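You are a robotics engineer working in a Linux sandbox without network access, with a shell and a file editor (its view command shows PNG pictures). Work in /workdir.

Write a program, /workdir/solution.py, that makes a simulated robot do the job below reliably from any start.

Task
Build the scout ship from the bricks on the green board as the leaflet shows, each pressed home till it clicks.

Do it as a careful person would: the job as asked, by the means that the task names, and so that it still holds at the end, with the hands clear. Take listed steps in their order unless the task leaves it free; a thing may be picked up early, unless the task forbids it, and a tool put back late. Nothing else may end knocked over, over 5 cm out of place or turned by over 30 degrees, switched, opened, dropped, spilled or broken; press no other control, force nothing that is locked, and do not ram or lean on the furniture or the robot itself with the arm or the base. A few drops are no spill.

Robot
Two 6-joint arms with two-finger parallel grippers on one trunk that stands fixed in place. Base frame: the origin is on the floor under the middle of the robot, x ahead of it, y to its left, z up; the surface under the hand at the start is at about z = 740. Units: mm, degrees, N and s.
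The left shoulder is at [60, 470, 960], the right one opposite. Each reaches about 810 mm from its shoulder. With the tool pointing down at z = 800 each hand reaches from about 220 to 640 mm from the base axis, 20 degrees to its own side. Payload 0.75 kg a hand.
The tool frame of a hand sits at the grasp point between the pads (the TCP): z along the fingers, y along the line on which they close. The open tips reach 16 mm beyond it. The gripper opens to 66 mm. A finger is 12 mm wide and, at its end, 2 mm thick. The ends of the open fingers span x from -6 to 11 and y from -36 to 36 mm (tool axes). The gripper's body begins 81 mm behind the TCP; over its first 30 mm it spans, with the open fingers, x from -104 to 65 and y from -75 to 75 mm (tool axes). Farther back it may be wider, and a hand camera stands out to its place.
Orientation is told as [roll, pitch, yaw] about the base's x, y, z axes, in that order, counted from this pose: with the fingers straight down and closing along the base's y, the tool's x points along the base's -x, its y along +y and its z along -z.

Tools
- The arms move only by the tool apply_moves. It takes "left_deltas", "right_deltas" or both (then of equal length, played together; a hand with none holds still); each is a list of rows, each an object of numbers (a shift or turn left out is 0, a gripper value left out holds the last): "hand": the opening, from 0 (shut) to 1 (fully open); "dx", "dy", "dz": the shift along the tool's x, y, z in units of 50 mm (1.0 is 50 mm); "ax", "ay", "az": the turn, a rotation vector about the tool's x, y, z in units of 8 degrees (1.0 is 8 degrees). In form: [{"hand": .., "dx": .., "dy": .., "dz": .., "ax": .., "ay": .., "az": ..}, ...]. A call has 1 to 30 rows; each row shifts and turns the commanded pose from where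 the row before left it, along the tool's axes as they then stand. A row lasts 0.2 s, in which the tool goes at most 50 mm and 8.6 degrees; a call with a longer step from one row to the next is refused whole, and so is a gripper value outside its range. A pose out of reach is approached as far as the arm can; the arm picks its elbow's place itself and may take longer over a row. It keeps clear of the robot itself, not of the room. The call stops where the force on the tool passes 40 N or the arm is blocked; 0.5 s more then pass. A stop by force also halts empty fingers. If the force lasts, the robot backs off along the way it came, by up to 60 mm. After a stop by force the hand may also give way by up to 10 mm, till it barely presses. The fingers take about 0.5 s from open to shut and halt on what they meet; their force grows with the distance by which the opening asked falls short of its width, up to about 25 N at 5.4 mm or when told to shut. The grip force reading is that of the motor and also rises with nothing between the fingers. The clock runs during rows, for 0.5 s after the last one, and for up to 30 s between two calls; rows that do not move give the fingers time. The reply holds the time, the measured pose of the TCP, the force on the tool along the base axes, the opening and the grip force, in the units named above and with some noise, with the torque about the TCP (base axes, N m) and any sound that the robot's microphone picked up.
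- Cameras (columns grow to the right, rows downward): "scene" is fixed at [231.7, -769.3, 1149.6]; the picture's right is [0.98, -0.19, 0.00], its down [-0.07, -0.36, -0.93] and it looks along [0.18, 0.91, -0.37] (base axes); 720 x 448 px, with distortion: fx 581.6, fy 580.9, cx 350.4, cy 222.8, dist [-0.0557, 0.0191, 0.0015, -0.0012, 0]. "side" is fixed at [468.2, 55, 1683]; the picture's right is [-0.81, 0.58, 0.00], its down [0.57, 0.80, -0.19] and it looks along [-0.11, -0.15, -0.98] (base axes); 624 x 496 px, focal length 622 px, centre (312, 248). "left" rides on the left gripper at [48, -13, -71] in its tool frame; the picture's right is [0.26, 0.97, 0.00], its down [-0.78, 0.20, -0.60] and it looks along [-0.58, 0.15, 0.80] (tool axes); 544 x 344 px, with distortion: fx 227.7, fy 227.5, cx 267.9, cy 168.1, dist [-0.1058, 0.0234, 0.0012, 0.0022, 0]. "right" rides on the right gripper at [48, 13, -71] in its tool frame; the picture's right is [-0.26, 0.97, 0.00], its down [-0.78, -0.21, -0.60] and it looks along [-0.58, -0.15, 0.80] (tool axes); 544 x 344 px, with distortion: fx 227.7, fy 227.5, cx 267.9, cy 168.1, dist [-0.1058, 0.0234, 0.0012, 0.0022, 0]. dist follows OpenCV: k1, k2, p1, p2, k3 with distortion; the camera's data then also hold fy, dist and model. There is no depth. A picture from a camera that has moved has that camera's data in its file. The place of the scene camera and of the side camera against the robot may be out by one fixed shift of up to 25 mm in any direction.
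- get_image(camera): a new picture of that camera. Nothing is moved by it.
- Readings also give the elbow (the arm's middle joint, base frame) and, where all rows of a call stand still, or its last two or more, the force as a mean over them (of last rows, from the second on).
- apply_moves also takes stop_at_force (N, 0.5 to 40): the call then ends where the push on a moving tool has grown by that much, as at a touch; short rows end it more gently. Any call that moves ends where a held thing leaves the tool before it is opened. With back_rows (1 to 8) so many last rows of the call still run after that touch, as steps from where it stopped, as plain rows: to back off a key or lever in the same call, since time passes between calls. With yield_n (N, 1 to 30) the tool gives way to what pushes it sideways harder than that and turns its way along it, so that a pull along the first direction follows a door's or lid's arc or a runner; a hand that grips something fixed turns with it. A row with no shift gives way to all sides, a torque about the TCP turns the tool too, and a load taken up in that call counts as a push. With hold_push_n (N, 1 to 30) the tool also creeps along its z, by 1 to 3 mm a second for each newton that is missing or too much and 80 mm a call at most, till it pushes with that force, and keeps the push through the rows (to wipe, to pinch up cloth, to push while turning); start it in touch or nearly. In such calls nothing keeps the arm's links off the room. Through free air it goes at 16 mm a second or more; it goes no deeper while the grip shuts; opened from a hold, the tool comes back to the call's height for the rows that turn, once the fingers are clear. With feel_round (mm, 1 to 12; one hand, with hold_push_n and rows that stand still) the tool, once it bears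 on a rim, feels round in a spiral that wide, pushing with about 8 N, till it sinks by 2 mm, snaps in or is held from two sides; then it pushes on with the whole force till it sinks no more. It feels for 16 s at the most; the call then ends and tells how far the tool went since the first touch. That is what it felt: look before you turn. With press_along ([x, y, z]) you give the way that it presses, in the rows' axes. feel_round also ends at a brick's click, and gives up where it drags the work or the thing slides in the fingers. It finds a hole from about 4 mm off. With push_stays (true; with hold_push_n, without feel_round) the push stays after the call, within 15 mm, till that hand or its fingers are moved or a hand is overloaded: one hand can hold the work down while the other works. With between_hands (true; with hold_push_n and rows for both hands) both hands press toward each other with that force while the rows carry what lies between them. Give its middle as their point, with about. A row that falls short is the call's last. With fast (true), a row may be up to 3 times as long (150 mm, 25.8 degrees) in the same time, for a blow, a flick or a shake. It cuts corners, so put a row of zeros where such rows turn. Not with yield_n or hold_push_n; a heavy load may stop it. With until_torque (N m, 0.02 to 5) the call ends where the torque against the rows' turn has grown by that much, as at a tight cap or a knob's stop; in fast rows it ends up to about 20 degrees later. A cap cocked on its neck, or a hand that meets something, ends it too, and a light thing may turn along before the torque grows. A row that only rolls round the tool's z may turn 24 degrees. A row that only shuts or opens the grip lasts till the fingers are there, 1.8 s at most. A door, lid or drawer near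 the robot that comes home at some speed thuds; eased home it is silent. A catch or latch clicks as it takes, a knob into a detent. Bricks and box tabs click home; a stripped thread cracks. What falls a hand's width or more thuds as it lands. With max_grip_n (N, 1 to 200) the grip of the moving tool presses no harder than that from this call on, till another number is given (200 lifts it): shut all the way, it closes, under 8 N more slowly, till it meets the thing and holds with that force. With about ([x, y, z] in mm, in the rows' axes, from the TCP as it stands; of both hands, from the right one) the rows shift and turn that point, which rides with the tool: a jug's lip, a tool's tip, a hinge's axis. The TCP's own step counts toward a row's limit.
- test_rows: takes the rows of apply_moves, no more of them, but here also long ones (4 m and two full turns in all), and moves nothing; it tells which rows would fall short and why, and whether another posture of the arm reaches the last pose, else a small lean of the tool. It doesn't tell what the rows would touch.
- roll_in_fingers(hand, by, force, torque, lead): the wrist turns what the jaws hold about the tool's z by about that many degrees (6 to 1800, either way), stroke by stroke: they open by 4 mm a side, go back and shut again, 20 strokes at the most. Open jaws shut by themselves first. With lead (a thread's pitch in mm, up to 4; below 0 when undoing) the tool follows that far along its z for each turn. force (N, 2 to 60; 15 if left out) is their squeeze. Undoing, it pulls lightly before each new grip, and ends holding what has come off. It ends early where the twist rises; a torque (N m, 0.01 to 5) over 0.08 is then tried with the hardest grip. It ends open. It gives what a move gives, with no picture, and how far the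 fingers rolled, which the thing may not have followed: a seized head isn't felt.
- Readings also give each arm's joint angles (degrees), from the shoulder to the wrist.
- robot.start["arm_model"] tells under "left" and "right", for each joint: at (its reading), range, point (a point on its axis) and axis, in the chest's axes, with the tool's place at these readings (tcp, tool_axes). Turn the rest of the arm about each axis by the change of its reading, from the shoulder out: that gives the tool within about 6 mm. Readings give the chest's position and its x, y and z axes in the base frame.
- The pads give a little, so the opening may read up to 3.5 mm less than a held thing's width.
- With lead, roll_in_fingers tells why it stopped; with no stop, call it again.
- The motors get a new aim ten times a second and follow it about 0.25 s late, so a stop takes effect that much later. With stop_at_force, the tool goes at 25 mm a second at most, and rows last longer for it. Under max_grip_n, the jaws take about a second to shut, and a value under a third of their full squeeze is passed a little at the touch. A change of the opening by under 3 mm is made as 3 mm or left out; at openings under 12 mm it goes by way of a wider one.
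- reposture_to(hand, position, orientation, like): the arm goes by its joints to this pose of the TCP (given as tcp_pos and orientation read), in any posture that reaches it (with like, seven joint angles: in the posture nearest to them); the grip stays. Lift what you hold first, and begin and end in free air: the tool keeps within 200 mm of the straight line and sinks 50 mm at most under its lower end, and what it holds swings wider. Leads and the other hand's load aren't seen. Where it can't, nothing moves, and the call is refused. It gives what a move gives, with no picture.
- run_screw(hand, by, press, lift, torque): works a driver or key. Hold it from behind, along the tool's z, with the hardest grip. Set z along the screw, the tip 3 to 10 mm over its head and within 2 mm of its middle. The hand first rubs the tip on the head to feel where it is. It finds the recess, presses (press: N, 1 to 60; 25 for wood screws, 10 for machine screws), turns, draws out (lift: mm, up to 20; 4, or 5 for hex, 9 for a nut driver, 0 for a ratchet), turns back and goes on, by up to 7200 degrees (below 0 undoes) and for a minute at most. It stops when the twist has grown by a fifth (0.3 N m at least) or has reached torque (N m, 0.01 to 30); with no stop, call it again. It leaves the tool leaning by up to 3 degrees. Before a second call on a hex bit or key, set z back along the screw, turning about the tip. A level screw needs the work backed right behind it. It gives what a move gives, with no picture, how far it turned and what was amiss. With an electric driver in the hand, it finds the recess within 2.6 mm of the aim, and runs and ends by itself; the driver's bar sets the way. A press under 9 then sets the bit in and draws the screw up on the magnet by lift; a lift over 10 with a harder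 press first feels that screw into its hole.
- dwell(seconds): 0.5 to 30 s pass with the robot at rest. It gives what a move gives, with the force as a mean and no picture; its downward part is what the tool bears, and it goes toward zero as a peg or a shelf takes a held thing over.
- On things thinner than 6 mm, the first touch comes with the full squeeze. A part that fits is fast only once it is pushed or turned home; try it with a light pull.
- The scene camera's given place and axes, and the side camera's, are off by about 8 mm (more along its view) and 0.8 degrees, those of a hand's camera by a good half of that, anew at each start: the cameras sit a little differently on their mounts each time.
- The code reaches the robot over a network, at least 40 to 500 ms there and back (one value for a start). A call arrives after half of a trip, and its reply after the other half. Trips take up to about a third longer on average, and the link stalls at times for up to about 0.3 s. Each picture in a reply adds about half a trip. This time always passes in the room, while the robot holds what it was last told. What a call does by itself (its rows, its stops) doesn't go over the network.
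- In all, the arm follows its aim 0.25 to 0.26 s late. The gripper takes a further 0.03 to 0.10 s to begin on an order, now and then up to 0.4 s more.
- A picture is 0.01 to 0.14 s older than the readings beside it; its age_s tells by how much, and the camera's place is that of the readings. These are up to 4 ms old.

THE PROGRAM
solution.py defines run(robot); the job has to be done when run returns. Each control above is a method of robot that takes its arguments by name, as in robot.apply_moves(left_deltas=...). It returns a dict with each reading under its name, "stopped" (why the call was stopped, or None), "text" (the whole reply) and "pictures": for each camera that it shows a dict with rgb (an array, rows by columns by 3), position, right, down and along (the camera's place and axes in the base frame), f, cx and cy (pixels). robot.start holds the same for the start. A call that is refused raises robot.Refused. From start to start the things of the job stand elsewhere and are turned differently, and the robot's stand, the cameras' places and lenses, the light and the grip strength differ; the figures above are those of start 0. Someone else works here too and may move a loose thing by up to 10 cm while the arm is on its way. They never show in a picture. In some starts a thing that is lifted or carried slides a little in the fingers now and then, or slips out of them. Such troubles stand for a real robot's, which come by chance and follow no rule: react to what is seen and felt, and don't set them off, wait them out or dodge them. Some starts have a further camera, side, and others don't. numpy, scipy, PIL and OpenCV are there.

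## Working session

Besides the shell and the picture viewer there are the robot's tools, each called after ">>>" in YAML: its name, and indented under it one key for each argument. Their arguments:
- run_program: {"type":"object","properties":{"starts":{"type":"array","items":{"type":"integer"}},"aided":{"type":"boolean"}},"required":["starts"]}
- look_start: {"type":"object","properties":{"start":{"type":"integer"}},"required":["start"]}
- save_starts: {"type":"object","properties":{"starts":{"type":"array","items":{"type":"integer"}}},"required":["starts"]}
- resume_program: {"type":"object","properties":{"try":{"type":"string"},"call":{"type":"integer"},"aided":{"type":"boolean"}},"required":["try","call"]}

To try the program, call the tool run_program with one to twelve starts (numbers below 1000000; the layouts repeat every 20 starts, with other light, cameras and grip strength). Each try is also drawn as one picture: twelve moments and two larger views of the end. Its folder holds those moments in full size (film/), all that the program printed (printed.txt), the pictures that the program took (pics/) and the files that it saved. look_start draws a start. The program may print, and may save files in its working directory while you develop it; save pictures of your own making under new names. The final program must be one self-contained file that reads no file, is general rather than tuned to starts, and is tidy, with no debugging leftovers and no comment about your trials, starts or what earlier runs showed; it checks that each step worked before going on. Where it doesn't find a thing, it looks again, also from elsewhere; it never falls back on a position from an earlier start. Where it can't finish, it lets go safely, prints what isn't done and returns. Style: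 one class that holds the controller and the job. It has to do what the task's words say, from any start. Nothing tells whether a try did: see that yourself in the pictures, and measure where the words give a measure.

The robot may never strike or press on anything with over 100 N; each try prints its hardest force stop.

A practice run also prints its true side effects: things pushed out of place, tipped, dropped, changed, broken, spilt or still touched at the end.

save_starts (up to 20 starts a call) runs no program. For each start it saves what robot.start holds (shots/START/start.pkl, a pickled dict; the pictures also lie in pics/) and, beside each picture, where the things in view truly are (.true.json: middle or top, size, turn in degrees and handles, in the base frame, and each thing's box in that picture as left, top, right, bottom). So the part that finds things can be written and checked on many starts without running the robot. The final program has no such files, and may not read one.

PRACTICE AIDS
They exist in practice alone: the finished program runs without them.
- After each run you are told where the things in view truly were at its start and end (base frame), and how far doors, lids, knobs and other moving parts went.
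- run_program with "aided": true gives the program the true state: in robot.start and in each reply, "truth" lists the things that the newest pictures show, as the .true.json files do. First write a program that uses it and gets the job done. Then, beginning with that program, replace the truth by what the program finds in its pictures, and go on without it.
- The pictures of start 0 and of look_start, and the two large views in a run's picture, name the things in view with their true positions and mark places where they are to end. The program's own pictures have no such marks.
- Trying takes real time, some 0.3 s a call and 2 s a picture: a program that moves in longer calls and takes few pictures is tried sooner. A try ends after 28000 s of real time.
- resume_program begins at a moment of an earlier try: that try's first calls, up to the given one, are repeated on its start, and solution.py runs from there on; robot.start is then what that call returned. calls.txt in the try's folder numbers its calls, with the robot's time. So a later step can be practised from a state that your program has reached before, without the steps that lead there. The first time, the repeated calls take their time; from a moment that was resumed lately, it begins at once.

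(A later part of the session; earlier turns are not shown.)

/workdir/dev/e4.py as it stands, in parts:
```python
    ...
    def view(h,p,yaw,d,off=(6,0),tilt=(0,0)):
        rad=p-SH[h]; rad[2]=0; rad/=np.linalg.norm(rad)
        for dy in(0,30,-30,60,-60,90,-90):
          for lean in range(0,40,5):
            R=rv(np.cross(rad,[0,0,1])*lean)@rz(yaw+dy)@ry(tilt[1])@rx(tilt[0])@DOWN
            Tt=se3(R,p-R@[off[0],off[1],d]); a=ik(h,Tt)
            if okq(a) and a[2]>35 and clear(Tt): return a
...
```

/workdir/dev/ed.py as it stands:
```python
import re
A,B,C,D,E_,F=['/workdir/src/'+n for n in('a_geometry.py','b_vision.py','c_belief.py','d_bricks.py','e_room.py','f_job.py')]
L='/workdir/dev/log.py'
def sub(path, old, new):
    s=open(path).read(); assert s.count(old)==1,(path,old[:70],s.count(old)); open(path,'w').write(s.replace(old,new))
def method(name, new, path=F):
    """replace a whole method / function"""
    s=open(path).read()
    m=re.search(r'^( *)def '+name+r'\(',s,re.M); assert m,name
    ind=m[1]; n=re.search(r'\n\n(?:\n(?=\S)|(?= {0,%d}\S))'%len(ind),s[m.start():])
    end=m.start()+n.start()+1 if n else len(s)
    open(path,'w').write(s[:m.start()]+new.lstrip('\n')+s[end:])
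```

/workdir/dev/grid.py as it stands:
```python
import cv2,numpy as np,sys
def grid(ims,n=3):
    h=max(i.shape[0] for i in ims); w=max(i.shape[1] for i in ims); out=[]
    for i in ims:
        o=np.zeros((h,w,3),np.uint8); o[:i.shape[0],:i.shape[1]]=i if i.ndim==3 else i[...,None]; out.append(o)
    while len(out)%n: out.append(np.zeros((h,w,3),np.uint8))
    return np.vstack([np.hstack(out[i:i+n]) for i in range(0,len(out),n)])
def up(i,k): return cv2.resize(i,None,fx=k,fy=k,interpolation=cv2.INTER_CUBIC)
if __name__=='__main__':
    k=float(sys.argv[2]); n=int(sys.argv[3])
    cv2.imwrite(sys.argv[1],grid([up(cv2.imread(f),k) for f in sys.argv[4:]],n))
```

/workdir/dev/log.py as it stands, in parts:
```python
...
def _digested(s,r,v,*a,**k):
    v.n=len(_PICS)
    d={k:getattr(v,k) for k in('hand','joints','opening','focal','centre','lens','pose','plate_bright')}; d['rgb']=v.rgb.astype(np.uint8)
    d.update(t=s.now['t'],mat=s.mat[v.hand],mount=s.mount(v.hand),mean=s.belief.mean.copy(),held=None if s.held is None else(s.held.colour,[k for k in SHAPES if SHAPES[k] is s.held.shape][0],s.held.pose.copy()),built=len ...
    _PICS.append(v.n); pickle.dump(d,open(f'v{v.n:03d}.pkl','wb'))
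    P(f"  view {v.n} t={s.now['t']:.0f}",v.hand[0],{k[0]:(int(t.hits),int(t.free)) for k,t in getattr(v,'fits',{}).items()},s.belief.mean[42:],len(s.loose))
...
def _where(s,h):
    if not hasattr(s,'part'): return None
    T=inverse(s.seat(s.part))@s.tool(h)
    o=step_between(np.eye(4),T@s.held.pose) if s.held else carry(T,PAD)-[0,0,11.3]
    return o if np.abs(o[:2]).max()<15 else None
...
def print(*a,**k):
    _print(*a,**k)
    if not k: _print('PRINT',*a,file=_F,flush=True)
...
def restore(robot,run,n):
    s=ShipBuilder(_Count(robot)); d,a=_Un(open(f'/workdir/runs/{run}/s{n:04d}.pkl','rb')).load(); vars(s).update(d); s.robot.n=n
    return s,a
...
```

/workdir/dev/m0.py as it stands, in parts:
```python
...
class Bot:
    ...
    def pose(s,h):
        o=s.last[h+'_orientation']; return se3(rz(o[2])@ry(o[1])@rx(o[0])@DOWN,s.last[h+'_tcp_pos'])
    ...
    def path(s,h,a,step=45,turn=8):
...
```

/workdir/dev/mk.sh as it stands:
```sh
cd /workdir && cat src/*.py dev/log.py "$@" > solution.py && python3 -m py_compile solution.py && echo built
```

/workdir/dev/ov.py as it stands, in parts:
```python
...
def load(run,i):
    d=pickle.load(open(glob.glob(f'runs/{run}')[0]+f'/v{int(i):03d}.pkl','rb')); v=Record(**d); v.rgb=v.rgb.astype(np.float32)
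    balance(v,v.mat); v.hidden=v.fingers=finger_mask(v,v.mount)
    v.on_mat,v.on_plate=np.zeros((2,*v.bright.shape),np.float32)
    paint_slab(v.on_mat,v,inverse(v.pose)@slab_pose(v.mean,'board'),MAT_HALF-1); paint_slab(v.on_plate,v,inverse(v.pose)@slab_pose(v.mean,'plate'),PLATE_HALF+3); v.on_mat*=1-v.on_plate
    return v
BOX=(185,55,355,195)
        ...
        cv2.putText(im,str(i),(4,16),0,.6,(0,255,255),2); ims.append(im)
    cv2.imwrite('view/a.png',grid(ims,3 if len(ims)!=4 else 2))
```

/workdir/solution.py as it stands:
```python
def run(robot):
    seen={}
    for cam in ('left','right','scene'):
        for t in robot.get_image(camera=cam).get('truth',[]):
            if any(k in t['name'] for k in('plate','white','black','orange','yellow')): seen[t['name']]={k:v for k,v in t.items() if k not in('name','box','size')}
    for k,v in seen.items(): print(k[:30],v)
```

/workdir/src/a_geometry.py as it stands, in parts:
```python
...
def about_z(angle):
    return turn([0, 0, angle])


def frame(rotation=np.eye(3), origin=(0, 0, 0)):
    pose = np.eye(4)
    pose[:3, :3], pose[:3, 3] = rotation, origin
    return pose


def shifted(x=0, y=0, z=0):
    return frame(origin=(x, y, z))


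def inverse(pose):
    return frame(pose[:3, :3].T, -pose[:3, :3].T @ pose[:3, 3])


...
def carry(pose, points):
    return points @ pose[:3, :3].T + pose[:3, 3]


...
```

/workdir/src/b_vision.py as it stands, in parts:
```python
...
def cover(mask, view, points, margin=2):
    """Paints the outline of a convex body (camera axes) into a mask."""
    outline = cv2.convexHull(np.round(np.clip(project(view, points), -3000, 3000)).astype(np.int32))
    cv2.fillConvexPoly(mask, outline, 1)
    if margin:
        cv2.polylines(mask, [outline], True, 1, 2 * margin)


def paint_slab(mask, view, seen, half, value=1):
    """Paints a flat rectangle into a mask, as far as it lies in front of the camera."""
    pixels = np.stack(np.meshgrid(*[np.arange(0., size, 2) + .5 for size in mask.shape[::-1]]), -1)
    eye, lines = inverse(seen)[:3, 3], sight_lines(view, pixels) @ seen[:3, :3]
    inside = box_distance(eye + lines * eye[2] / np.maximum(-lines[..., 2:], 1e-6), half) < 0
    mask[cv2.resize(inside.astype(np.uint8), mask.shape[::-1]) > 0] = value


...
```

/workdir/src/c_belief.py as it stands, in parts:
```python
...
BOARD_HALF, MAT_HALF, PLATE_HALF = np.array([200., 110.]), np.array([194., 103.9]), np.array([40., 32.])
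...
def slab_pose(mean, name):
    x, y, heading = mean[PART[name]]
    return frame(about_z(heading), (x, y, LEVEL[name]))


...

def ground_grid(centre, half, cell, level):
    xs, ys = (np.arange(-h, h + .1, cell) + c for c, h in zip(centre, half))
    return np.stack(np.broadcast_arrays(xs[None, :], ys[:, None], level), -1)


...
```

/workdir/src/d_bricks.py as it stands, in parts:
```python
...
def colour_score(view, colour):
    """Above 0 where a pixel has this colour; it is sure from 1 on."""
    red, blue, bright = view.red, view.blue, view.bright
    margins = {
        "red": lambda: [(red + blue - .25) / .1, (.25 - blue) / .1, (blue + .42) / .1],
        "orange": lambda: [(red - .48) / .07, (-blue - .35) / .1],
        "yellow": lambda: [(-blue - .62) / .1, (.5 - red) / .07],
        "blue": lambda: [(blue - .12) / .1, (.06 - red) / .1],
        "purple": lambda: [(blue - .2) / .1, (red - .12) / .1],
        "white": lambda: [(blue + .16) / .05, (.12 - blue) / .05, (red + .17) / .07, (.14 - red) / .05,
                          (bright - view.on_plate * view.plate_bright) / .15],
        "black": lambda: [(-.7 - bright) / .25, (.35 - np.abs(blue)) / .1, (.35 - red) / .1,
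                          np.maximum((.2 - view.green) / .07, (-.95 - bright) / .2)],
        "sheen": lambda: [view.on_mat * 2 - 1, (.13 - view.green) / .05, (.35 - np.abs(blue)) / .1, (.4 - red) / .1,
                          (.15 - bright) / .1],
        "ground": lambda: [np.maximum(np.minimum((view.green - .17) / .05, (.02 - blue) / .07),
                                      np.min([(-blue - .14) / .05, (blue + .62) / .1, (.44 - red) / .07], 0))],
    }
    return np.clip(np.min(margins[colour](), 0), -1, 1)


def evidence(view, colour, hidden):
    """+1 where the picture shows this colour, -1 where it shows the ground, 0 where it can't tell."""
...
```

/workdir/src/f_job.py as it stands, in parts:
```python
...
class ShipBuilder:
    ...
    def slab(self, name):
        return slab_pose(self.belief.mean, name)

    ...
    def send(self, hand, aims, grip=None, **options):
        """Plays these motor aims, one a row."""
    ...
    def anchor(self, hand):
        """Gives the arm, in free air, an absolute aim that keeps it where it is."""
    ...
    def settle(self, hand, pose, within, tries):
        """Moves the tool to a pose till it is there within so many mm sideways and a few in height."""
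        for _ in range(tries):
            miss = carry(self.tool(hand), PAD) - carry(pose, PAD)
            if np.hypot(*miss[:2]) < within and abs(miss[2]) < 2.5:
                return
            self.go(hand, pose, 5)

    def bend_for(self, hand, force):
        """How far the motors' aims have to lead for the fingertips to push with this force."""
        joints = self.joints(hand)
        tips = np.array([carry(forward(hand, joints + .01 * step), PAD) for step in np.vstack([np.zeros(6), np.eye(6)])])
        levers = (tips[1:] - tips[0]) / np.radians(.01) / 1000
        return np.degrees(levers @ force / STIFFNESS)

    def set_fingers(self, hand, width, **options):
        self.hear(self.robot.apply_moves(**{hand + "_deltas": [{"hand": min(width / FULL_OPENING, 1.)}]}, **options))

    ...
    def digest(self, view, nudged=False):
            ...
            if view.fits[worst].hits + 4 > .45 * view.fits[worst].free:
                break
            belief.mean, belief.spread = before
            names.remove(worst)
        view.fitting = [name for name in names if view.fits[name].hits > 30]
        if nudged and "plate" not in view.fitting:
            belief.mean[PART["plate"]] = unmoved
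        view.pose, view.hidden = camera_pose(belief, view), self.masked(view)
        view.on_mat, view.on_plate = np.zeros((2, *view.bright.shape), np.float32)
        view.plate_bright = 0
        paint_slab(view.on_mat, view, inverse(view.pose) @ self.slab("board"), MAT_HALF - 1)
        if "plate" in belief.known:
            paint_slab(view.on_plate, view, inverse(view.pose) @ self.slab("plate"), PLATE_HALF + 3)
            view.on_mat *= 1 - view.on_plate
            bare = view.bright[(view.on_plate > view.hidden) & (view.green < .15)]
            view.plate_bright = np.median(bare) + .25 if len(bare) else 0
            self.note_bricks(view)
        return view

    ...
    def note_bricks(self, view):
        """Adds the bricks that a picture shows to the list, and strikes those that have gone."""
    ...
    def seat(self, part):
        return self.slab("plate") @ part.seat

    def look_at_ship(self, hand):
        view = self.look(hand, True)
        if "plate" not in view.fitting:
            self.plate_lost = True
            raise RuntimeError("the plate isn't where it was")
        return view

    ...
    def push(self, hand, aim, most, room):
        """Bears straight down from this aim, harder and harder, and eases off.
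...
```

```bash
cd /workdir; for s in 29 22 24; do grep "SNAP build_in\|=====" runs/026_start$s/o.txt | tr '\n' ' ' | cut -c1-900; echo; done
cat > dev/x6.py <<'E'
def run(robot):
    x=robot.start['left_tcp_pos']; t=robot.start['t']
    run_,n=CASES[min(CASES,key=lambda k:abs(k-t))]
    s,(part,grip)=restore(robot,run_,n); _PICS.extend([0]*300); s.part=part
    try:
        h=grip.hand; s.held=None; s.anchor(h); s.look_at_ship(h); s.look_at_ship(h)
        axes=min((about_z(a)@DOWN for a in(0,180)),key=lambda A:np.abs(A-grip.pose[:3,:3]).sum())
        s.set_fingers(h,0)
        def over(x,y,z): return s.seat(part)@frame(axes,[x,y,HEIGHT+STUD_HEIGHT+z]-axes@PAD)
        def touch(x,y,F):
            s.go(h,over(x,y,7),5); s.settle(h,over(x,y,5),.8,3); s.go(h,over(x,y,0),2,False)
            aim=s.aim[h]; s.send(h,[aim+s.bend_for(h,-4*UP)]*3); o=_where(s,h); 
            if F: s.push(h,aim,F,3.5)
            s.go(h,over(x,y,6),3,False); return o
        pts=[p for p in part.shape.studs if abs(p[0])>5 or len(part.shape.studs)<5]
        off=0 if len(part.shape.studs)>4 else 2
        H=[touch(p[0]+off,p[1],0) for p in pts]
        print('heights',[(tuple(p),None if o is None else tuple(o.round(1))) for p,o in zip(pts,H)])
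        for i in np.argsort([-o[2] for o in H]):
            c=s.clicks; touch(pts[i][0]+off,pts[i][1],34); print('pressed',pts[i],'click',s.clicks>c)
            if s.clicks>c: break
        H=[touch(p[0]+off,p[1],0) for p in pts]
        print('heights',[round(o[2],1) for o in H])
    except Exception: P(traceback.format_exc()); print('EXC')
E
```

```text
===== white [-16.   0.   0.] t=76   SNAP build_in 61   SNAP build_in 106 

===== white [-16.   0.   0.] t=62   SNAP build_in 75 ===== yellow [8. 0. 0.] t=180   SNAP build_in 185 ===== orange [24.  0.  0.] t=338   SNAP build_in 287   SNAP build_in 339 

===== white [-16.   0.   0.] t=70   SNAP build_in 83   SNAP build_in 115 ===== yellow [8. 0. 0.] t=278   SNAP build_in 188 ===== orange [24.  0.  0.] t=404   SNAP build_in 233 ===== blue [-16.  16.   0.] t=488   SNAP build_in 294 ===== blue [-16. -16.   0.] t=563   SNAP build_in 348 ===== white [-20.    0.    9.6] t=617   SNAP build_in 403 ===== black [0.  0.  9.6] t=693   SNAP build_in 433   SNAP build_in 491 
```

```bash
cd /workdir; (echo "CASES={190:('026_start29',61),446:('026_start22',287),790:('026_start24',433)}"; cat dev/x6.py) > /tmp/x.py; sh dev/mk.sh /tmp/x.py
```

```text
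built
```

>>> resume_program:
  try: "026_start29"
  call: 93

```text
start 29: the program ran to its end; ended at 310 s after 83 calls; force stops 0; side effects: none; picture: runs/031_start29/film.png
truly, at the start (base frame, mm): grey base plate middle [416.0, 116.0, 750.0], turned 161.0 degrees; white two-by-four brick middle [458.0, -17.0, 754.0], turned -91.0 degrees; yellow two-by-two brick middle [473.0, 215.0, 754.0], turned 149.0 degrees; orange two-by-two sloped brick middle [515.0, 5.0, 754.0], turned 125.0 degrees; blue two-by-two sloped brick middle [507.0, 262.0, 754.0], turned 11.0 degrees; blue two-by-two sloped brick middle [453.0, 47.0, 754.0], turned -122.0 degrees; white two-by-three brick middle [405.0, -16.0, 754.0], turned -88.0 degrees; black two-by-two sloped brick middle [509.0, 195.0, 754.0], turned 95.0 degrees; red two-by-two sloped brick middle [493.0, 47.0, 754.0], turned 147.0 degrees; purple two-by-two brick middle [406.0, 240.0, 754.0], turned -86.0 degrees; building board middle [480.0, 90.0, 744.0], turned -90.0 degrees; scout ship leaflet middle [753.0, 63.0, 873.0], turned -91.0 degrees
truly, at the end (base frame, mm): grey base plate middle [417.0, 115.0, 750.0], turned 161.0 degrees; white two-by-four brick middle [402.0, 120.0, 757.0], turned 161.0 degrees; yellow two-by-two brick middle [473.0, 214.0, 754.0], turned 149.0 degrees; orange two-by-two sloped brick middle [515.0, 4.0, 754.0], turned 125.0 degrees; blue two-by-two sloped brick middle [507.0, 261.0, 754.0], turned 12.0 degrees; blue two-by-two sloped brick middle [453.0, 46.0, 754.0], turned -122.0 degrees; white two-by-three brick middle [405.0, -17.0, 754.0], turned -88.0 degrees; black two-by-two sloped brick middle [509.0, 194.0, 754.0], turned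 95.0 degrees; red two-by-two sloped brick middle [493.0, 46.0, 754.0], turned 147.0 degrees; building board middle [480.0, 89.0, 744.0], turned -90.0 degrees; purple two-by-two brick middle [406.0, 240.0, 754.0], turned -86.0 degrees; scout ship leaflet middle [753.0, 63.0, 873.0], turned -91.0 degrees
heights [((np.float64(-12.0), np.float64(-4.0)), (np.float64(-11.8), np.float64(-3.7), np.float64(0.1))), ((np.float64(-12.0), np.float64(4.0)), (np.float64(-10.3), np.float64(4.1), np.float64(0.4))), ((np.float64(12.0), np.float64(-4.0)), (np.float64(10.3), np.float64(-4.2), np.float64(-0.1))), ((np.float64(12.0), np.float64(4.0)), (np.float64(12.2), np.float64(3.9), np.float64(-0.0)))]
pressed [-12.   4.] click False
pressed [-12.  -4.] click False
pressed [12.  4.] click True
heights [np.float64(-0.2), np.float64(-0.5), np.float64(-0.2), np.float64(-0.0)]
```

>>> resume_program:
  try: "026_start22"
  call: 328

```text
start 22: the program ran to its end; ended at 494 s after 42 calls; force stops 0; side effects: scout is still touched; picture: runs/032_start22/film.png
truly, at the start (base frame, mm): grey base plate middle [425.0, 24.0, 750.0], turned 160.0 degrees; white two-by-four brick middle [509.0, -129.0, 754.0], turned -116.0 degrees; yellow two-by-two brick middle [347.0, 171.0, 746.0], turned -168.0 degrees; orange two-by-two sloped brick middle [417.0, -52.0, 754.0], turned 127.0 degrees; blue two-by-two sloped brick middle [438.0, 262.0, 746.0], turned -82.0 degrees; blue two-by-two sloped brick middle [530.0, 55.0, 754.0], turned 64.0 degrees; white two-by-three brick middle [405.0, -116.0, 754.0], turned -88.0 degrees; black two-by-two sloped brick middle [468.0, 104.0, 754.0], turned 90.0 degrees; red two-by-two sloped brick middle [535.0, -31.0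, 754.0], turned 133.0 degrees; purple two-by-two brick middle [406.0, 141.0, 754.0], turned -86.0 degrees; building board middle [480.0, -10.0, 744.0], turned -90.0 degrees
truly, at the end (base frame, mm): grey base plate middle [428.0, 35.0, 750.0], turned 161.0 degrees; white two-by-four brick middle [413.0, 41.0, 757.0], turned 161.0 degrees; yellow two-by-two brick middle [436.0, 33.0, 757.0], turned -19.0 degrees; orange two-by-two sloped brick middle [451.0, 28.0, 757.0], turned -19.0 degrees; blue two-by-two sloped brick middle [438.0, 262.0, 746.0], turned -82.0 degrees; blue two-by-two sloped brick middle [529.0, 55.0, 754.0], turned 64.0 degrees; white two-by-three brick middle [404.0, -115.0, 754.0], turned -88.0 degrees; black two-by-two sloped brick middle [467.0, 104.0, 754.0], turned 90.0 degrees; red two-by-two sloped brick middle [534.0, -31.0, 754.0], turned 133.0 degrees; building board middle [479.0, -10.0, 744.0], turned -90.0 degrees; purple two-by-two brick middle [405.0, 141.0, 754.0], turned -86.0 degrees; scout ship leaflet middle [759.0, 8.0, 873.0], turned -85.0 degrees
heights [((np.float64(-4.0), np.float64(-4.0)), (np.float64(-1.7), np.float64(-4.1), np.float64(1.1))), ((np.float64(-4.0), np.float64(4.0)), (np.float64(-0.2), np.float64(4.7), np.float64(0.3)))]
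pressed [-4. -4.] click True
heights [np.float64(0.1), np.float64(-0.2)]
```

>>> resume_program:
  try: "026_start24"
  call: 483

```text
start 24: the program ran to its end; ended at 843 s after 38 calls; force stops 0; side effects: none; picture: runs/033_start24/film.png
truly, at the start (base frame, mm): grey base plate middle [332.0, -123.0, 750.0], turned -88.0 degrees; white two-by-four brick middle [257.0, -106.0, 748.0], turned 83.0 degrees; yellow two-by-two brick middle [346.0, 133.0, 746.0], turned 146.0 degrees; orange two-by-two sloped brick middle [363.0, -38.0, 754.0], turned -56.0 degrees; blue two-by-two sloped brick middle [296.0, 100.0, 746.0], turned 74.0 degrees; blue two-by-two sloped brick middle [428.0, -196.0, 754.0], turned 31.0 degrees; white two-by-three brick middle [261.0, -153.0, 749.0], turned 109.0 degrees; black two-by-two sloped brick middle [279.0, -50.0, 754.0], turned -36.0 degrees; red two-by-two sloped brick middle [324.0, -55.0, 754.0], turned 3.0 degrees; purple two-by-two brick middle [306.0, 27.0, 754.0], turned -86.0 degrees; building board middle [381.0, -123.0, 744.0], turned -90.0 degrees; scout ship leaflet middle [634.0, -158.0, 873.0], turned -83.0 degrees
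truly, at the end (base frame, mm): grey base plate middle [360.0, -195.0, 750.0], turned -85.0 degrees; white two-by-four brick middle [361.0, -211.0, 757.0], turned -85.0 degrees; yellow two-by-two brick middle [359.0, -187.0, 757.0], turned 5.0 degrees; orange two-by-two sloped brick middle [357.0, -171.0, 757.0], turned 95.0 degrees; blue two-by-two sloped brick middle [377.0, -209.0, 757.0], turned 5.0 degrees; blue two-by-two sloped brick middle [345.0, -212.0, 757.0], turned -175.0 degrees; white two-by-three brick middle [361.0, -215.0, 766.0], turned 95.0 degrees; black two-by-two sloped brick middle [360.0, -195.0, 766.0], turned 95.0 degrees; red two-by-two sloped brick middle [324.0, -56.0, 754.0], turned 3.0 degrees; building board middle [382.0, -123.0, 744.0], turned -90.0 degrees; purple two-by-two brick middle [307.0, 27.0, 754.0], turned -86.0 degrees; scout ship leaflet middle [634.0, -158.0, 873.0], turned -83.0 degrees
heights [((np.float64(-4.0), np.float64(-4.0)), (np.float64(-1.1), np.float64(-5.6), np.float64(1.0))), ((np.float64(-4.0), np.float64(4.0)), (np.float64(-2.0), np.float64(4.7), np.float64(1.4)))]
pressed [-4.  4.] click True
heights [np.float64(0.1), np.float64(0.2)]
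```

```bash
cd /workdir; for s in 21 23 24 26 27 28 30 34 36 37; do echo "## $s"; grep -n "PRINT\|stopped\|heard: t" runs/026_start$s/o.txt | cut -c1-130 | awk '{k=$0; sub(/^[0-9]+:/,"",k); if(c[k]++<2) print}' | head -12; done
```

```text
## 21
32:PRINT white brick: the white brick isn't where it was
42:PRINT white brick: the white brick isn't where it was
144:PRINT the white brick could not be built in
145:PRINT Not done: these bricks are not built in: white, yellow, orange, blue, blue, white, black, red.
## 23
179:PRINT orange brick: something is in the orange brick's way
192:PRINT orange brick: the orange brick isn't where it was
278:PRINT blue brick: something is in the blue brick's way
593:PRINT The scout ship is built.
## 24
65:PRINT white brick: the plate isn't where it was
145:PRINT yellow brick: it isn't where it was
534:PRINT black brick: the black brick doesn't get over its seat
554:PRINT black brick: the plate isn't where it was
587:PRINT black brick: the plate wasn't found
616:    t=937 ['heard: thud', 'stopped in row 3 (right hand): the held thing left the tool; the commanded pose is now the measured
617:PRINT black brick: the right hand was stopped on its way
646:PRINT black brick: the plate wasn't found
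896:PRINT the black brick could not be built in
897:PRINT Not done: these bricks are not built in: black, red.
## 26
414:PRINT black brick: something is in the black brick's way
519:PRINT The scout ship is built.
## 27
417:PRINT white brick: the white brick isn't where it was
427:PRINT white brick: the white brick isn't where it was
529:PRINT the white brick could not be built in
530:PRINT Not done: these bricks are not built in: white, black, red.
## 28
347:    t=475 ['stopped in row 8 (right hand): the held thing left the tool; the commanded pose is now the measured one']
348:PRINT blue brick: the right hand was stopped on its way
456:PRINT white brick: no white brick of the right kind was found
490:PRINT white brick: the white brick can't be built in as it sits in the fingers
662:PRINT The scout ship is built.
## 30
343:PRINT blue brick: something is in the blue brick's way
545:PRINT red brick: the red brick can't be built in as it sits in the fingers
603:PRINT The scout ship is built.
## 34
74:    t=142 ['stopped in row 1 (right hand): the force on the tool passed its limit at 40 N (the readings are from after the stop
92:    t=161 ['stopped in row 3 (right hand): the force on the tool passed its limit at 46 N (the readings are from after the stop
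144:    t=206 ['stopped in row 1 (right hand): the force on the tool passed its limit at 40 N (the readings are from after the sto
170:    t=230 ['stopped in row 3 (right hand): the force on the tool passed its limit at 41 N (the readings are from after the sto
187:    t=248 ['heard: click', 'stopped in row 3 (right hand): the force on the tool passed its limit at 49 N (the readings are fr
623:PRINT The scout ship is built.
## 36
107:    t=164 ['stopped in row 2 (left hand): the force on the tool passed its limit at 43 N (the readings are from after the stop
281:PRINT orange brick: no hand reaches the orange brick's seat
457:PRINT blue brick: the blue brick doesn't get over its seat
535:    t=607 ['stopped in row 3 (left hand): the force on the tool passed its limit at 49 N (the readings are from after the stop
604:PRINT white brick: the white brick isn't where it was
650:PRINT white brick: the white brick isn't where it was
809:PRINT white brick: no white brick of the right kind was found
876:PRINT white brick: no white brick of the right kind was found
1485:PRINT the white brick could not be built in
1486:PRINT Not done: these bricks are not built in: white, black, red.
## 37
550:PRINT The scout ship is built.
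```

```bash
cd /workdir; grep -v SNAP runs/026_start24/o.txt | awk '/^HOVER/{f=1} f' | head -50 | cut -c1-140
```

```text
HOVER t=175
  view 30 t=180 r {'b': (51, 51)} [ 381.66 -123.99  -89.97  332.45 -124.31   91.31] 8
      seen [ 0.98 -1.08 32.41 -0.29 -0.23  0.21]
PRINT white brick: the plate isn't where it was
RECOVER t=180
LOCATE_PLATE t=183
  view 31 t=185 r {'b': (79, 79)} [ 381.7  -123.98  -89.97  332.48 -124.29   91.31] 8
  view 32 t=190 r {'b': (68, 71)} [ 381.71 -123.97  -89.97  332.49 -124.28   91.31] 8
  view 33 t=193 r {'b': (55, 55), 'p': (76, 76)} [ 381.78 -123.98  -89.96  355.65 -190.19   93.18] 8
      seen None
SET_DOWN t=193
  view 34 t=195 r {'b': (47, 51), 'p': (23, 23)} [ 381.9  -123.77  -89.94  355.83 -190.51   93.17] 8
  grip 34 29 [ 0.09 -0.37  0.42] 14.6
LET_GO t=200
    fingers 25 24.7 z 752.15
  view 35 t=205 r {'b': (68, 100), 'p': (136, 136)} [ 382.08 -123.41  -89.93  355.67 -190.16   93.25] 9
  view 36 t=209 r {'b': (108, 112), 'p': (104, 104)} [ 381.97 -123.48  -89.96  355.79 -190.3    93.23] 9
  fit white [ 354.8  -108.06  752.96] (117, 477, True, 0, -80)
TAKE t=209 white right cost 0 open 30 tooltilt 0 q [ 50.  38.  92.   1.  50. 129.] want [ -5.35   0.   -20.6    0.     0.     0.  ]
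  view 37 t=217 r {'b': (30, 55), 'p': (87, 87)} [ 382.   -123.31  -89.95  355.82 -190.42   93.31] 9
    close goal z 752.6
    fingers 0 15.5 z 752.5
    fingers 0 14.6 z 752.5
  view 38 t=228 r {'b': (27, 52), 'p': (23, 23)} [ 382.08 -123.31  -89.96  355.8  -190.3    93.3 ] 8
  grip 38 28 [0.93 0.06 0.42] 14.6
  held [ -5.41   0.   -20.56   0.     0.46  -0.  ] 14.6
HOVER t=228
  view 39 t=235 r {'b': (62, 62), 'p': (77, 77)} [ 382.11 -123.34  -89.95  356.02 -190.93   93.3 ] 8
      seen [ 2.59 -1.88 33.79 -0.46 -0.38  0.01]
  grip 39 31 [0.85 0.23 0.78] 14.6
      t=238 [ 0.27 -1.57 13.36  0.07 -0.14  0.15] [0.5, -0.3, 2.0] 14.6
  view 40 t=238 r {'b': (52, 52), 'p': (79, 79)} [ 382.14 -123.39  -89.94  356.06 -190.97   93.23] 8
      seen [ 0.37 -1.55 13.21  0.06 -0.04  0.21]
  grip 40 31 [0.89 0.07 0.71] 14.6
      t=240 [ 1.04 -0.73  5.47 -0.05  0.08  0.12] [0.1, -1.0, 1.3] 14.6
LAND t=240
      t=241 [ 1.32 -0.48  1.74 -0.24 -0.03 -0.08] [-2.2, -2.0, 15.5] 14.6
  landed [ 1.34 -0.49  1.7 ] inhand [0.87 0.11] [-2.2, -2.0, 15.5]
      t=243 [ 1.8  -0.91  1.77 -0.34 -0.23 -0.28] [-1.4, -0.4, 8.6] 14.6
      t=244 [ 1.83 -1.01  1.76 -0.34 -0.33 -0.18] [-0.6, -0.8, 6.0] 14.6
      t=245 [ 1.87 -1.01  1.75 -0.33 -0.43 -0.08] [0.5, 2.9, 6.1] 14.6
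      t=246 [ 1.35 -0.64  1.76 -0.23 -0.33 -0.18] [-0.2, 1.3, 4.9] 14.6
      t=247 [ 0.92 -0.38  1.77 -0.14 -0.23 -0.28] [0.6, 0.7, 4.1] 14.6
      t=248 [ 0.52 -0.45  1.67 -0.14 -0.23 -0.28] [1.3, 2.6, 7.5] 14.6
      t=249 [ 0.46 -0.44  1.66 -0.13 -0.33 -0.28] [1.6, 3.2, 6.1] 14.6
      t=250 [ 0.37 -0.33  1.66 -0.14 -0.33 -0.38] [2.5, 3.8, 6.6] 14.6
      t=252 [-1.29  0.92  1.31  0.26 -0.02 -0.57] [2.3, 3.0, 4.0] 14.6
      t=253 [-1.29  0.88  1.3   0.16 -0.02 -0.57] [-0.7, -1.5, 2.4] 14.6
      t=254 [-0.18 -0.4   1.57 -0.14 -0.23 -0.38] [-0.8, -1.6, 1.1] 14.6
      t=255 [ 0.35 -0.56  1.56 -0.24 -0.33 -0.38] [0.6, -0.6, 1.6] 14.6
```

```bash
cd /workdir; for a in 23:179 23:278 26:414 30:343; do s=${a%:*}; n=${a#*:}; echo "## $a"; sed -n "$((n-11)),$((n))p" runs/026_start$s/o.txt | grep -v "SNAP\|  view" | cut -c1-140; grep -B200 -m1 "xxxx" /dev/null; head -$n runs/026_start$s/o.txt | grep TAKE | tail -1 | cut -c1-120; done; sed -n 180,193p runs/026_start23/o.txt | cut -c1-150; sed -n 535,546p runs/026_start30/o.txt | cut -c1-150
```

```text
## 23:179
  held [ -1.73   0.   -21.54 -34.96  -0.   176.57] 14.6
HOVER t=267
      seen [ 4.19 -0.18 31.32 -0.15 -0.25  0.12]
  grip 40 27 [ 0.51 -0.29 -0.68] 14.6
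      t=271 [ 2.02 -1.1  13.94 -0.16 -0.14 -0.1 ] [-3.3, -2.7, 1.3] 14.6
      seen [ 2.64 -1.42 14.34 -0.13 -0.13 -0.06]
  grip 41 28 [ 0.6 -0.6 -0.8] 14.6
      t=273 [ 4.22 -3.72 11.28 -0.69 -0.55 -0.1 ] [0.5, 0.4, 0.9] 14.6
PRINT orange brick: something is in the orange brick's way
TAKE t=247 orange right cost 43 open 30 tooltilt 22 q [ 41.  63.  44.  17.  57. 127.] want [  -1.44    0.    -21.56   34
## 23:278
  held [ -5.79   0.   -22.55  24.01  -0.   178.39] 14.6
HOVER t=385
      seen [ 5.2   0.12 26.55  0.04 -0.16 -0.01]
  grip 58 23 [ 0.13  0.35 -0.15] 14.6
      t=390 [ 3.3  -0.61 15.56  0.23 -0.26  0.22] [-2.0, -3.6, 1.5] 14.6
      seen [ 2.46 -0.75 15.74  0.13 -0.29  0.12]
  grip 59 24 [ 0.05  0.5  -0.16] 14.6
      t=392 [ 1.86 -0.66  9.9  -0.53  0.21  0.08] [0.7, 1.7, 1.3] 14.6
PRINT blue brick: something is in the blue brick's way
TAKE t=366 blue right cost 21 open 30 tooltilt 15 q [43. 59. 50.  0. 55. -6.] want [ -5.28   0.   -21.8   23.49   0.   1
## 26:414
  held [ -5.13  -0.   -21.7   -0.    -8.44   0.  ] 14.8
HOVER t=573
      seen [ 3.42  1.18 28.35  0.07 -0.24 -0.23]
  grip 77 30 [ 0.04 -0.41  0.11] 14.8
      t=581 [ 1.79  0.21 14.43 -0.02  0.31 -0.11] [-3.7, 6.2, 0.1] 14.8
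      seen [ 1.32 -0.37 14.34 -0.08  0.4  -0.16]
  grip 78 29 [ 0.23 -0.76  0.26] 14.8
      t=584 [-1.4  -3.35 11.2  -0.76  0.86 -0.14] [0.7, -1.4, 1.6] 14.8
PRINT black brick: something is in the black brick's way
TAKE t=551 black left cost 37 open 30 tooltilt 8 q [-50.  63.  42.  -2.  82. -10.] want [ -4.61   0.   -21.3    0.    -8
## 30:343
  held [ -8.44  -0.   -20.2   -0.    -0.64   0.  ] 14.8
HOVER t=418
      seen [ 2.36 -3.98 25.08 -0.22  0.41 -0.18]
  grip 73 23 [ 1.15  0.04 -0.57] 14.8
      t=426 [ 1.32 -0.2  12.09 -0.36  0.24 -0.32] [-3.2, 4.4, 1.1] 14.8
      seen [ 1.3  -0.12 12.35 -0.33  0.29 -0.15]
  grip 74 23 [1.19 0.46 0.3 ] 14.8
      t=428 [ 3.67  3.53  9.66  0.54 -0.06 -0.01] [1.2, -1.4, 0.5] 14.8
PRINT blue brick: something is in the blue brick's way
TAKE t=397 blue left cost 1 open 30 tooltilt 0 q [ -36.   39.   91.   -4.   49. -102.] want [ -5.35   0.   -20.6    0.  
RECOVER t=273
  SNAP set_down 185
SET_DOWN t=275
  view 42 t=276 r {'b': (15, 15), 'p': (65, 65)} [479.07  -8.41 -89.93 425.24  -6.18  92.14] 8
  grip 42 28 [-0.04  0.53  0.12] 14.6
LET_GO t=281
    fingers 25 24.7 z 745.9
  view 43 t=291 l {'b': (119, 124), 'p': (45, 45)} [478.38  -8.09 -89.91 424.91  -6.34  92.33] 9
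  view 44 t=295 l {'b': (25, 29), 'p': (62, 62)} [478.4   -8.09 -89.91 424.8   -6.42  92.39] 7
  fit orange [316.41   9.61 744.85] (56, 211, True, 0, 101)
TAKE t=295 orange left cost 9 open 30 tooltilt 8 q [-59.  45.  80.  -6.  48.  20.] want [ -4.49   0.   -21.3   12.56   0.   179.56]
  view 45 t=300 l {'b': (61, 69), 'p': (52, 53)} [478.21  -7.98 -89.9  424.62  -6.49  92.35] 6
PRINT orange brick: the orange brick isn't where it was
RECOVER t=300
    close goal z 744.52
    fingers 0 15.6 z 742.53
    fingers 30 29.3 z 742.33
    fingers 0 15.6 z 742.0
    fingers 0 14.8 z 741.9
  view 106 t=626 l {'b': (43, 47), 'p': (21, 38)} [433.93 -57.25 -89.76 366.6   12.66 -36.3 ] 2
  grip 106 33 [ 0.13  0.17 -0.08] 14.8
  held [ -3.82   0.   -18.25   0.01  -0.   180.  ] 14.8
  SNAP build_in 520
HOVER t=626
PRINT red brick: the red brick can't be built in as it sits in the fingers
RECOVER t=626
```

```bash
cd /workdir; cat > dev/maps.py <<'E'
"""maps.py colour run:id ... : picture, red map, blue map, evidence"""
import sys; sys.path.insert(0,'dev')
from ov import *
rows=[]; box=(130,10,410,220); k=1.3
def crop(a): return cv2.resize(a[box[1]:box[3],box[0]:box[2]],None,fx=k,fy=k)
def heat(a,lo,hi): return cv2.applyColorMap(crop((np.clip((a-lo)/(hi-lo),0,1)*255).astype(np.uint8)),cv2.COLORMAP_JET)
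for a in sys.argv[2:]:
    run,i=a.split(':'); v=load(run,i); im=crop(v.rgb.astype(np.uint8)[...,::-1]).copy(); cv2.putText(im,a[4:],(4,16),0,.6,(0,255,255),2)
    rows+=[im,heat(v.red,-.4,.4),heat(v.blue,-.5,.2),heat(evidence(v,sys.argv[1],v.hidden),-1,1)]
cv2.imwrite('view/a.png',grid(rows,4))
E
python3 dev/maps.py white 026_start21:14 026_start21:20 026_start27:69 026_start36:104 026_start36:148
```

```text
(no output)
```

View /workdir/view/a.png

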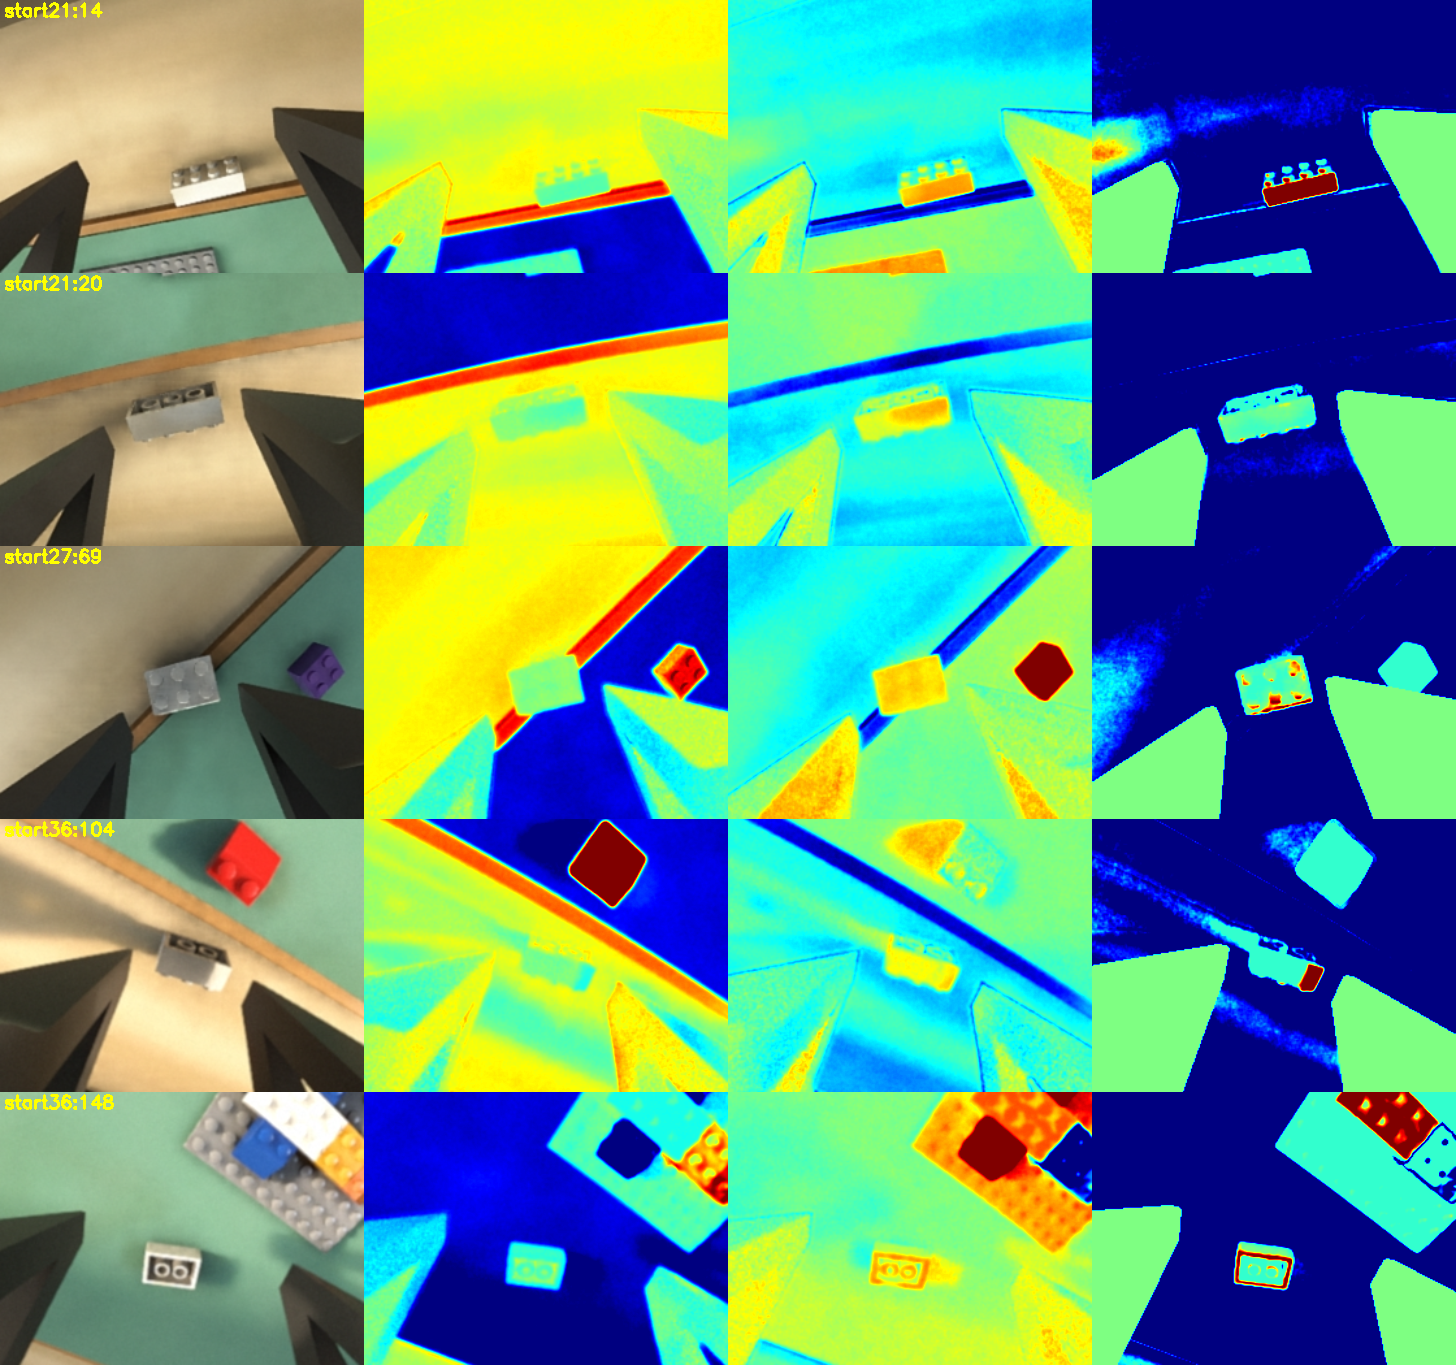

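```bash
cd /workdir; ls runs | tr '\n' ' '; cat > dev/ws.py <<'E'
import sys; sys.path.insert(0,'dev')
from ov import *
def pc(a,q): return ' '.join(f'{x:5.2f}' for x in np.percentile(a,q)) if len(a) else '-'
for d in sorted(glob.glob('runs/025_*')+glob.glob('runs/026_*')):
  for hand in HANDS:
    T=[];W=[];O=[]
    for f in sorted(glob.glob(d+'/v*.pkl'))[8:140]:
        D=pickle.load(open(f,'rb'))
        if D['hand']!=hand or D['pose'][2,3]>900: continue
        near=[(c,p) for c,ce,p in D['loose'] if c in('white','orange') and p is not None and np.linalg.norm(ce-D['pose'][:3,3])<140]
        if not near and int(f[-7:-4])%4: continue
        v=load(d[5:],f[-7:-4]); F=np.stack([v.red-v.blue,v.green,v.bright],-1)
        m=np.zeros_like(v.bright); B=inverse(v.pose)@slab_pose(v.mean,'board')
        paint_slab(m,v,B@shifted(0,-70,-8),np.array([300,170])); paint_slab(m,v,B,BOARD_HALF+12,0); m[v.hidden>0]=0; m[:, :100]=0; m[:,450:]=0; m[260:]=0
        T.append(F[m>0][::30])
        for c,p in near:
            m=np.zeros_like(v.bright); cover(m,v,carry(inverse(v.pose)@p,SHAPES['2x3' if c=='white' else 'slope'].corners),0); m=cv2.erode(m,np.ones((7,7))); m[v.hidden>0]=0
            (W if c=='white' else O).append(F[m>0][::3])
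    T=np.vstack(T+[np.zeros((0,3))]);W=np.vstack(W+[np.zeros((0,3))]); O=np.vstack(O+[np.zeros((0,3))])
    print(d[5:].replace('start',''),hand[0],'table w',pc(T[:,0],[2,10,50,95]),'| white w',pc(W[:,0],[5,50,90]),'g',pc(W[:,1],[5,95]),'br',pc(W[:,2],[5,50]),'| or w',pc(O[:,0],[10,50]))
E
python3 dev/ws.py
```

```text
002_start7 003_start8 004_start4 004_start6 004_start9 005_start0 005_start1 005_start2 006_start10 006_start14 006_start16 006_start3 006_start4 006_start5 006_start6 006_start7 006_start8 007_start0 007_start8 008_start0 009_start0 009_start8 010_start0 011_start0 011_start7 012_start7 013_start7 014_start7 015_start0 015_start7 016_start0 017_start0 018_start0 019_start0 019_start18 020_start0 021_start0 022_start0 023_start0 024_start0 024_start18 025_start0 025_start18 025_start5 025_start7 026_start21 026_start22 026_start23 026_start24 026_start26 026_start27 026_start28 026_start29 026_start30 026_start34 026_start36 026_start37 027_start29 028_start29 029_start22 030_start24 031_start29 032_start22 033_start24 025_0 l table w  0.03  0.24  0.33  0.41 | white w - g - br - | or w -
025_0 r table w  0.14  0.26  0.32  0.40 | white w -0.02  0.06  0.08 g -0.01  0.02 br  0.03  0.28 | or w  1.57  2.14
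025_18 l table w  0.06  0.21  0.28  0.46 | white w - g - br - | or w -
025_18 r table w  0.22  0.29  0.36  0.47 | white w  0.01  0.06  0.10 g -0.01  0.01 br  0.26  0.38 | or w  1.50  1.80
025_5 l table w  0.27  0.29  0.34  0.43 | white w  0.05  0.08  0.13 g -0.03 -0.01 br  0.08  0.29 | or w  1.65  1.90
025_5 r table w  0.24  0.28  0.34  0.40 | white w  0.07  0.09  0.12 g -0.02 -0.00 br  0.27  0.38 | or w -
025_7 l table w -0.18  0.25  0.31  0.46 | white w - g - br - | or w -
025_7 r table w  0.12  0.18  0.28  0.36 | white w -0.62  0.05  0.11 g -0.03  0.05 br -0.09  0.21 | or w  0.86  1.61
026_21 l table w  0.01  0.11  0.26  0.31 | white w - g - br - | or w -
026_21 r table w  0.02  0.24  0.32  0.40 | white w - g - br - | or w -
026_22 l table w  0.10  0.23  0.31  0.44 | white w -0.04  0.02  0.04 g  0.01  0.03 br  0.05  0.28 | or w  1.63  1.98
026_22 r table w  0.04  0.14  0.27  0.36 | white w -0.12 -0.03  0.02 g  0.03  0.13 br -0.35  0.31 | or w  1.26  1.71
026_23 l table w  0.28  0.30  0.34  0.51 | white w  0.10  0.13  0.24 g -0.04  0.01 br -0.10  0.03 | or w  0.31  0.61
026_23 r table w  0.20  0.29  0.37  0.45 | white w  0.04  0.07  0.17 g -0.03  0.02 br -0.17  0.22 | or w  1.33  1.37
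026_24 l table w  0.13  0.24  0.30  0.43 | white w - g - br - | or w -
026_24 r table w  0.05  0.23  0.32  0.43 | white w  0.03  0.12  0.18 g -0.03  0.01 br -0.07  0.28 | or w  1.33  1.58
026_26 l table w  0.25  0.29  0.33  0.39 | white w - g - br - | or w -
026_26 r table w  0.16  0.22  0.32  0.38 | white w  0.06  0.10  0.11 g -0.00  0.01 br  0.12  0.26 | or w  1.41  1.66
026_27 l table w -0.38  0.25  0.29  0.38 | white w - g - br - | or w -
026_27 r table w  0.24  0.27  0.33  0.39 | white w  0.04  0.07  0.11 g -0.01  0.01 br -0.09  0.24 | or w  1.47  1.72
026_28 l table w  0.01  0.21  0.27  0.41 | white w -0.01 -0.00  0.04 g -0.01  0.05 br -0.29  0.30 | or w -
026_28 r table w  0.04  0.16  0.28  0.39 | white w -0.11 -0.05  0.07 g  0.02  0.04 br  0.11  0.28 | or w  1.36  1.54
026_29 l table w  0.25  0.29  0.34  0.40 | white w  0.03  0.07  0.17 g -0.03  0.00 br  0.07  0.32 | or w -
026_29 r table w  0.22  0.24  0.30  0.44 | white w  0.11  0.14  0.15 g -0.02 -0.00 br  0.26  0.37 | or w -
026_30 l table w  0.12  0.26  0.31  0.41 | white w - g - br - | or w -
026_30 r table w  0.22  0.25  0.31  0.43 | white w  0.00  0.03  0.06 g -0.01  0.01 br  0.17  0.39 | or w  1.34  1.57
026_34 l table w  0.06  0.22  0.28  0.36 | white w - g - br - | or w -
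026_34 r table w  0.19  0.29  0.34  0.41 | white w  0.02  0.08  0.13 g -0.02  0.00 br  0.31  0.50 | or w  1.39  1.63
026_36 l table w -0.03  0.13  0.23  0.42 | white w -0.08 -0.02  0.07 g  0.02  0.07 br -0.38  0.22 | or w  1.24  1.72
026_36 r table w -0.07 -0.04  0.06  0.16 | white w - g - br - | or w -
026_37 l table w  0.20  0.24  0.29  0.41 | white w -0.07  0.01  0.06 g  0.01  0.17 br -0.42  0.29 | or w -
026_37 r table w  0.15  0.21  0.31  0.39 | white w -0.03  0.03  0.05 g  0.01  0.03 br -0.21  0.20 | or w  1.29  1.55
```

```bash
cd /workdir; cat > /tmp/e.py <<'E'
import sys; sys.path.insert(0,'dev')
from ed import *
sub(D,'''        "white": lambda: [(blue + .16) / .05, (.12 - blue) / .05, (red + .17) / .07, (.14 - red) / .05,
                          (bright - view.on_plate * view.plate_bright) / .15],''',
'''        "white": lambda: [(view.table_warmth - .12 + .1 * view.on_mat - red + blue) / .06, (.15 - blue) / .05,
                          (.14 - view.green) / .05, (.2 - red) / .05,
                          (bright - np.where(view.on_plate, view.plate_bright, -.7)) / .15],''')
sub(F,'''        view.on_mat, view.on_plate = np.zeros((2, *view.bright.shape), np.float32)
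        view.plate_bright = 0
        paint_slab(view.on_mat, view, inverse(view.pose) @ self.slab("board"), MAT_HALF - 1)
        if "plate" in belief.known:
            paint_slab(view.on_plate, view, inverse(view.pose) @ self.slab("plate"), PLATE_HALF + 3)
            view.on_mat *= 1 - view.on_plate
            bare = view.bright[(view.on_plate > view.hidden) & (view.green < .15)]
            view.plate_bright = np.median(bare) + .25 if len(bare) else 0
            self.note_bricks(view)
''','''        if "plate" in belief.known:
            map_ground(view, self.slab("board"), self.slab("plate"))
            self.note_bricks(view)
''')
sub(C,'''def ground_grid(''','''def map_ground(view, board, plate):
    """Adds where a picture shows the mat and the plate, how bright the plate is and how warm the table's colour."""
    view.on_mat, view.on_plate, on_table = np.zeros((3, *view.bright.shape), np.float32)
    paint_slab(view.on_plate, view, inverse(view.pose) @ plate, PLATE_HALF + 3)
    paint_slab(view.on_mat, view, inverse(view.pose) @ board, MAT_HALF - 1)
    paint_slab(on_table, view, inverse(view.pose) @ board @ shifted(y=-40), BOARD_HALF + [100, 40])
    paint_slab(on_table, view, inverse(view.pose) @ board, BOARD_HALF + 8, 0)
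    view.on_mat *= 1 - view.on_plate
    bare = view.bright[(view.on_plate > view.hidden) & (view.green < .15)]
    view.plate_bright = np.median(bare) + .25 if len(bare) else 0
    warmth = (view.red - view.blue)[(on_table > view.hidden) & (view.rgb.max(-1) < 245)]
    view.table_warmth = np.clip(np.median(warmth), .22, .38) if len(warmth) > 500 else .3


def ground_grid(''')
s=open('dev/ov.py').read()
i=s.index("    v.on_mat,v.on_plate="); j=s.index("    return v")
open('dev/ov.py','w').write(s[:i]+"    map_ground(v,slab_pose(v.mean,'board'),slab_pose(v.mean,'plate'))\n"+s[j:])
sub(L,",'pose','plate_bright')",",'pose')")
E
python3 /tmp/e.py; python3 dev/maps.py white 026_start21:14 026_start21:20 026_start27:69 026_start36:104 026_start36:148
```

```text
(no output)
```

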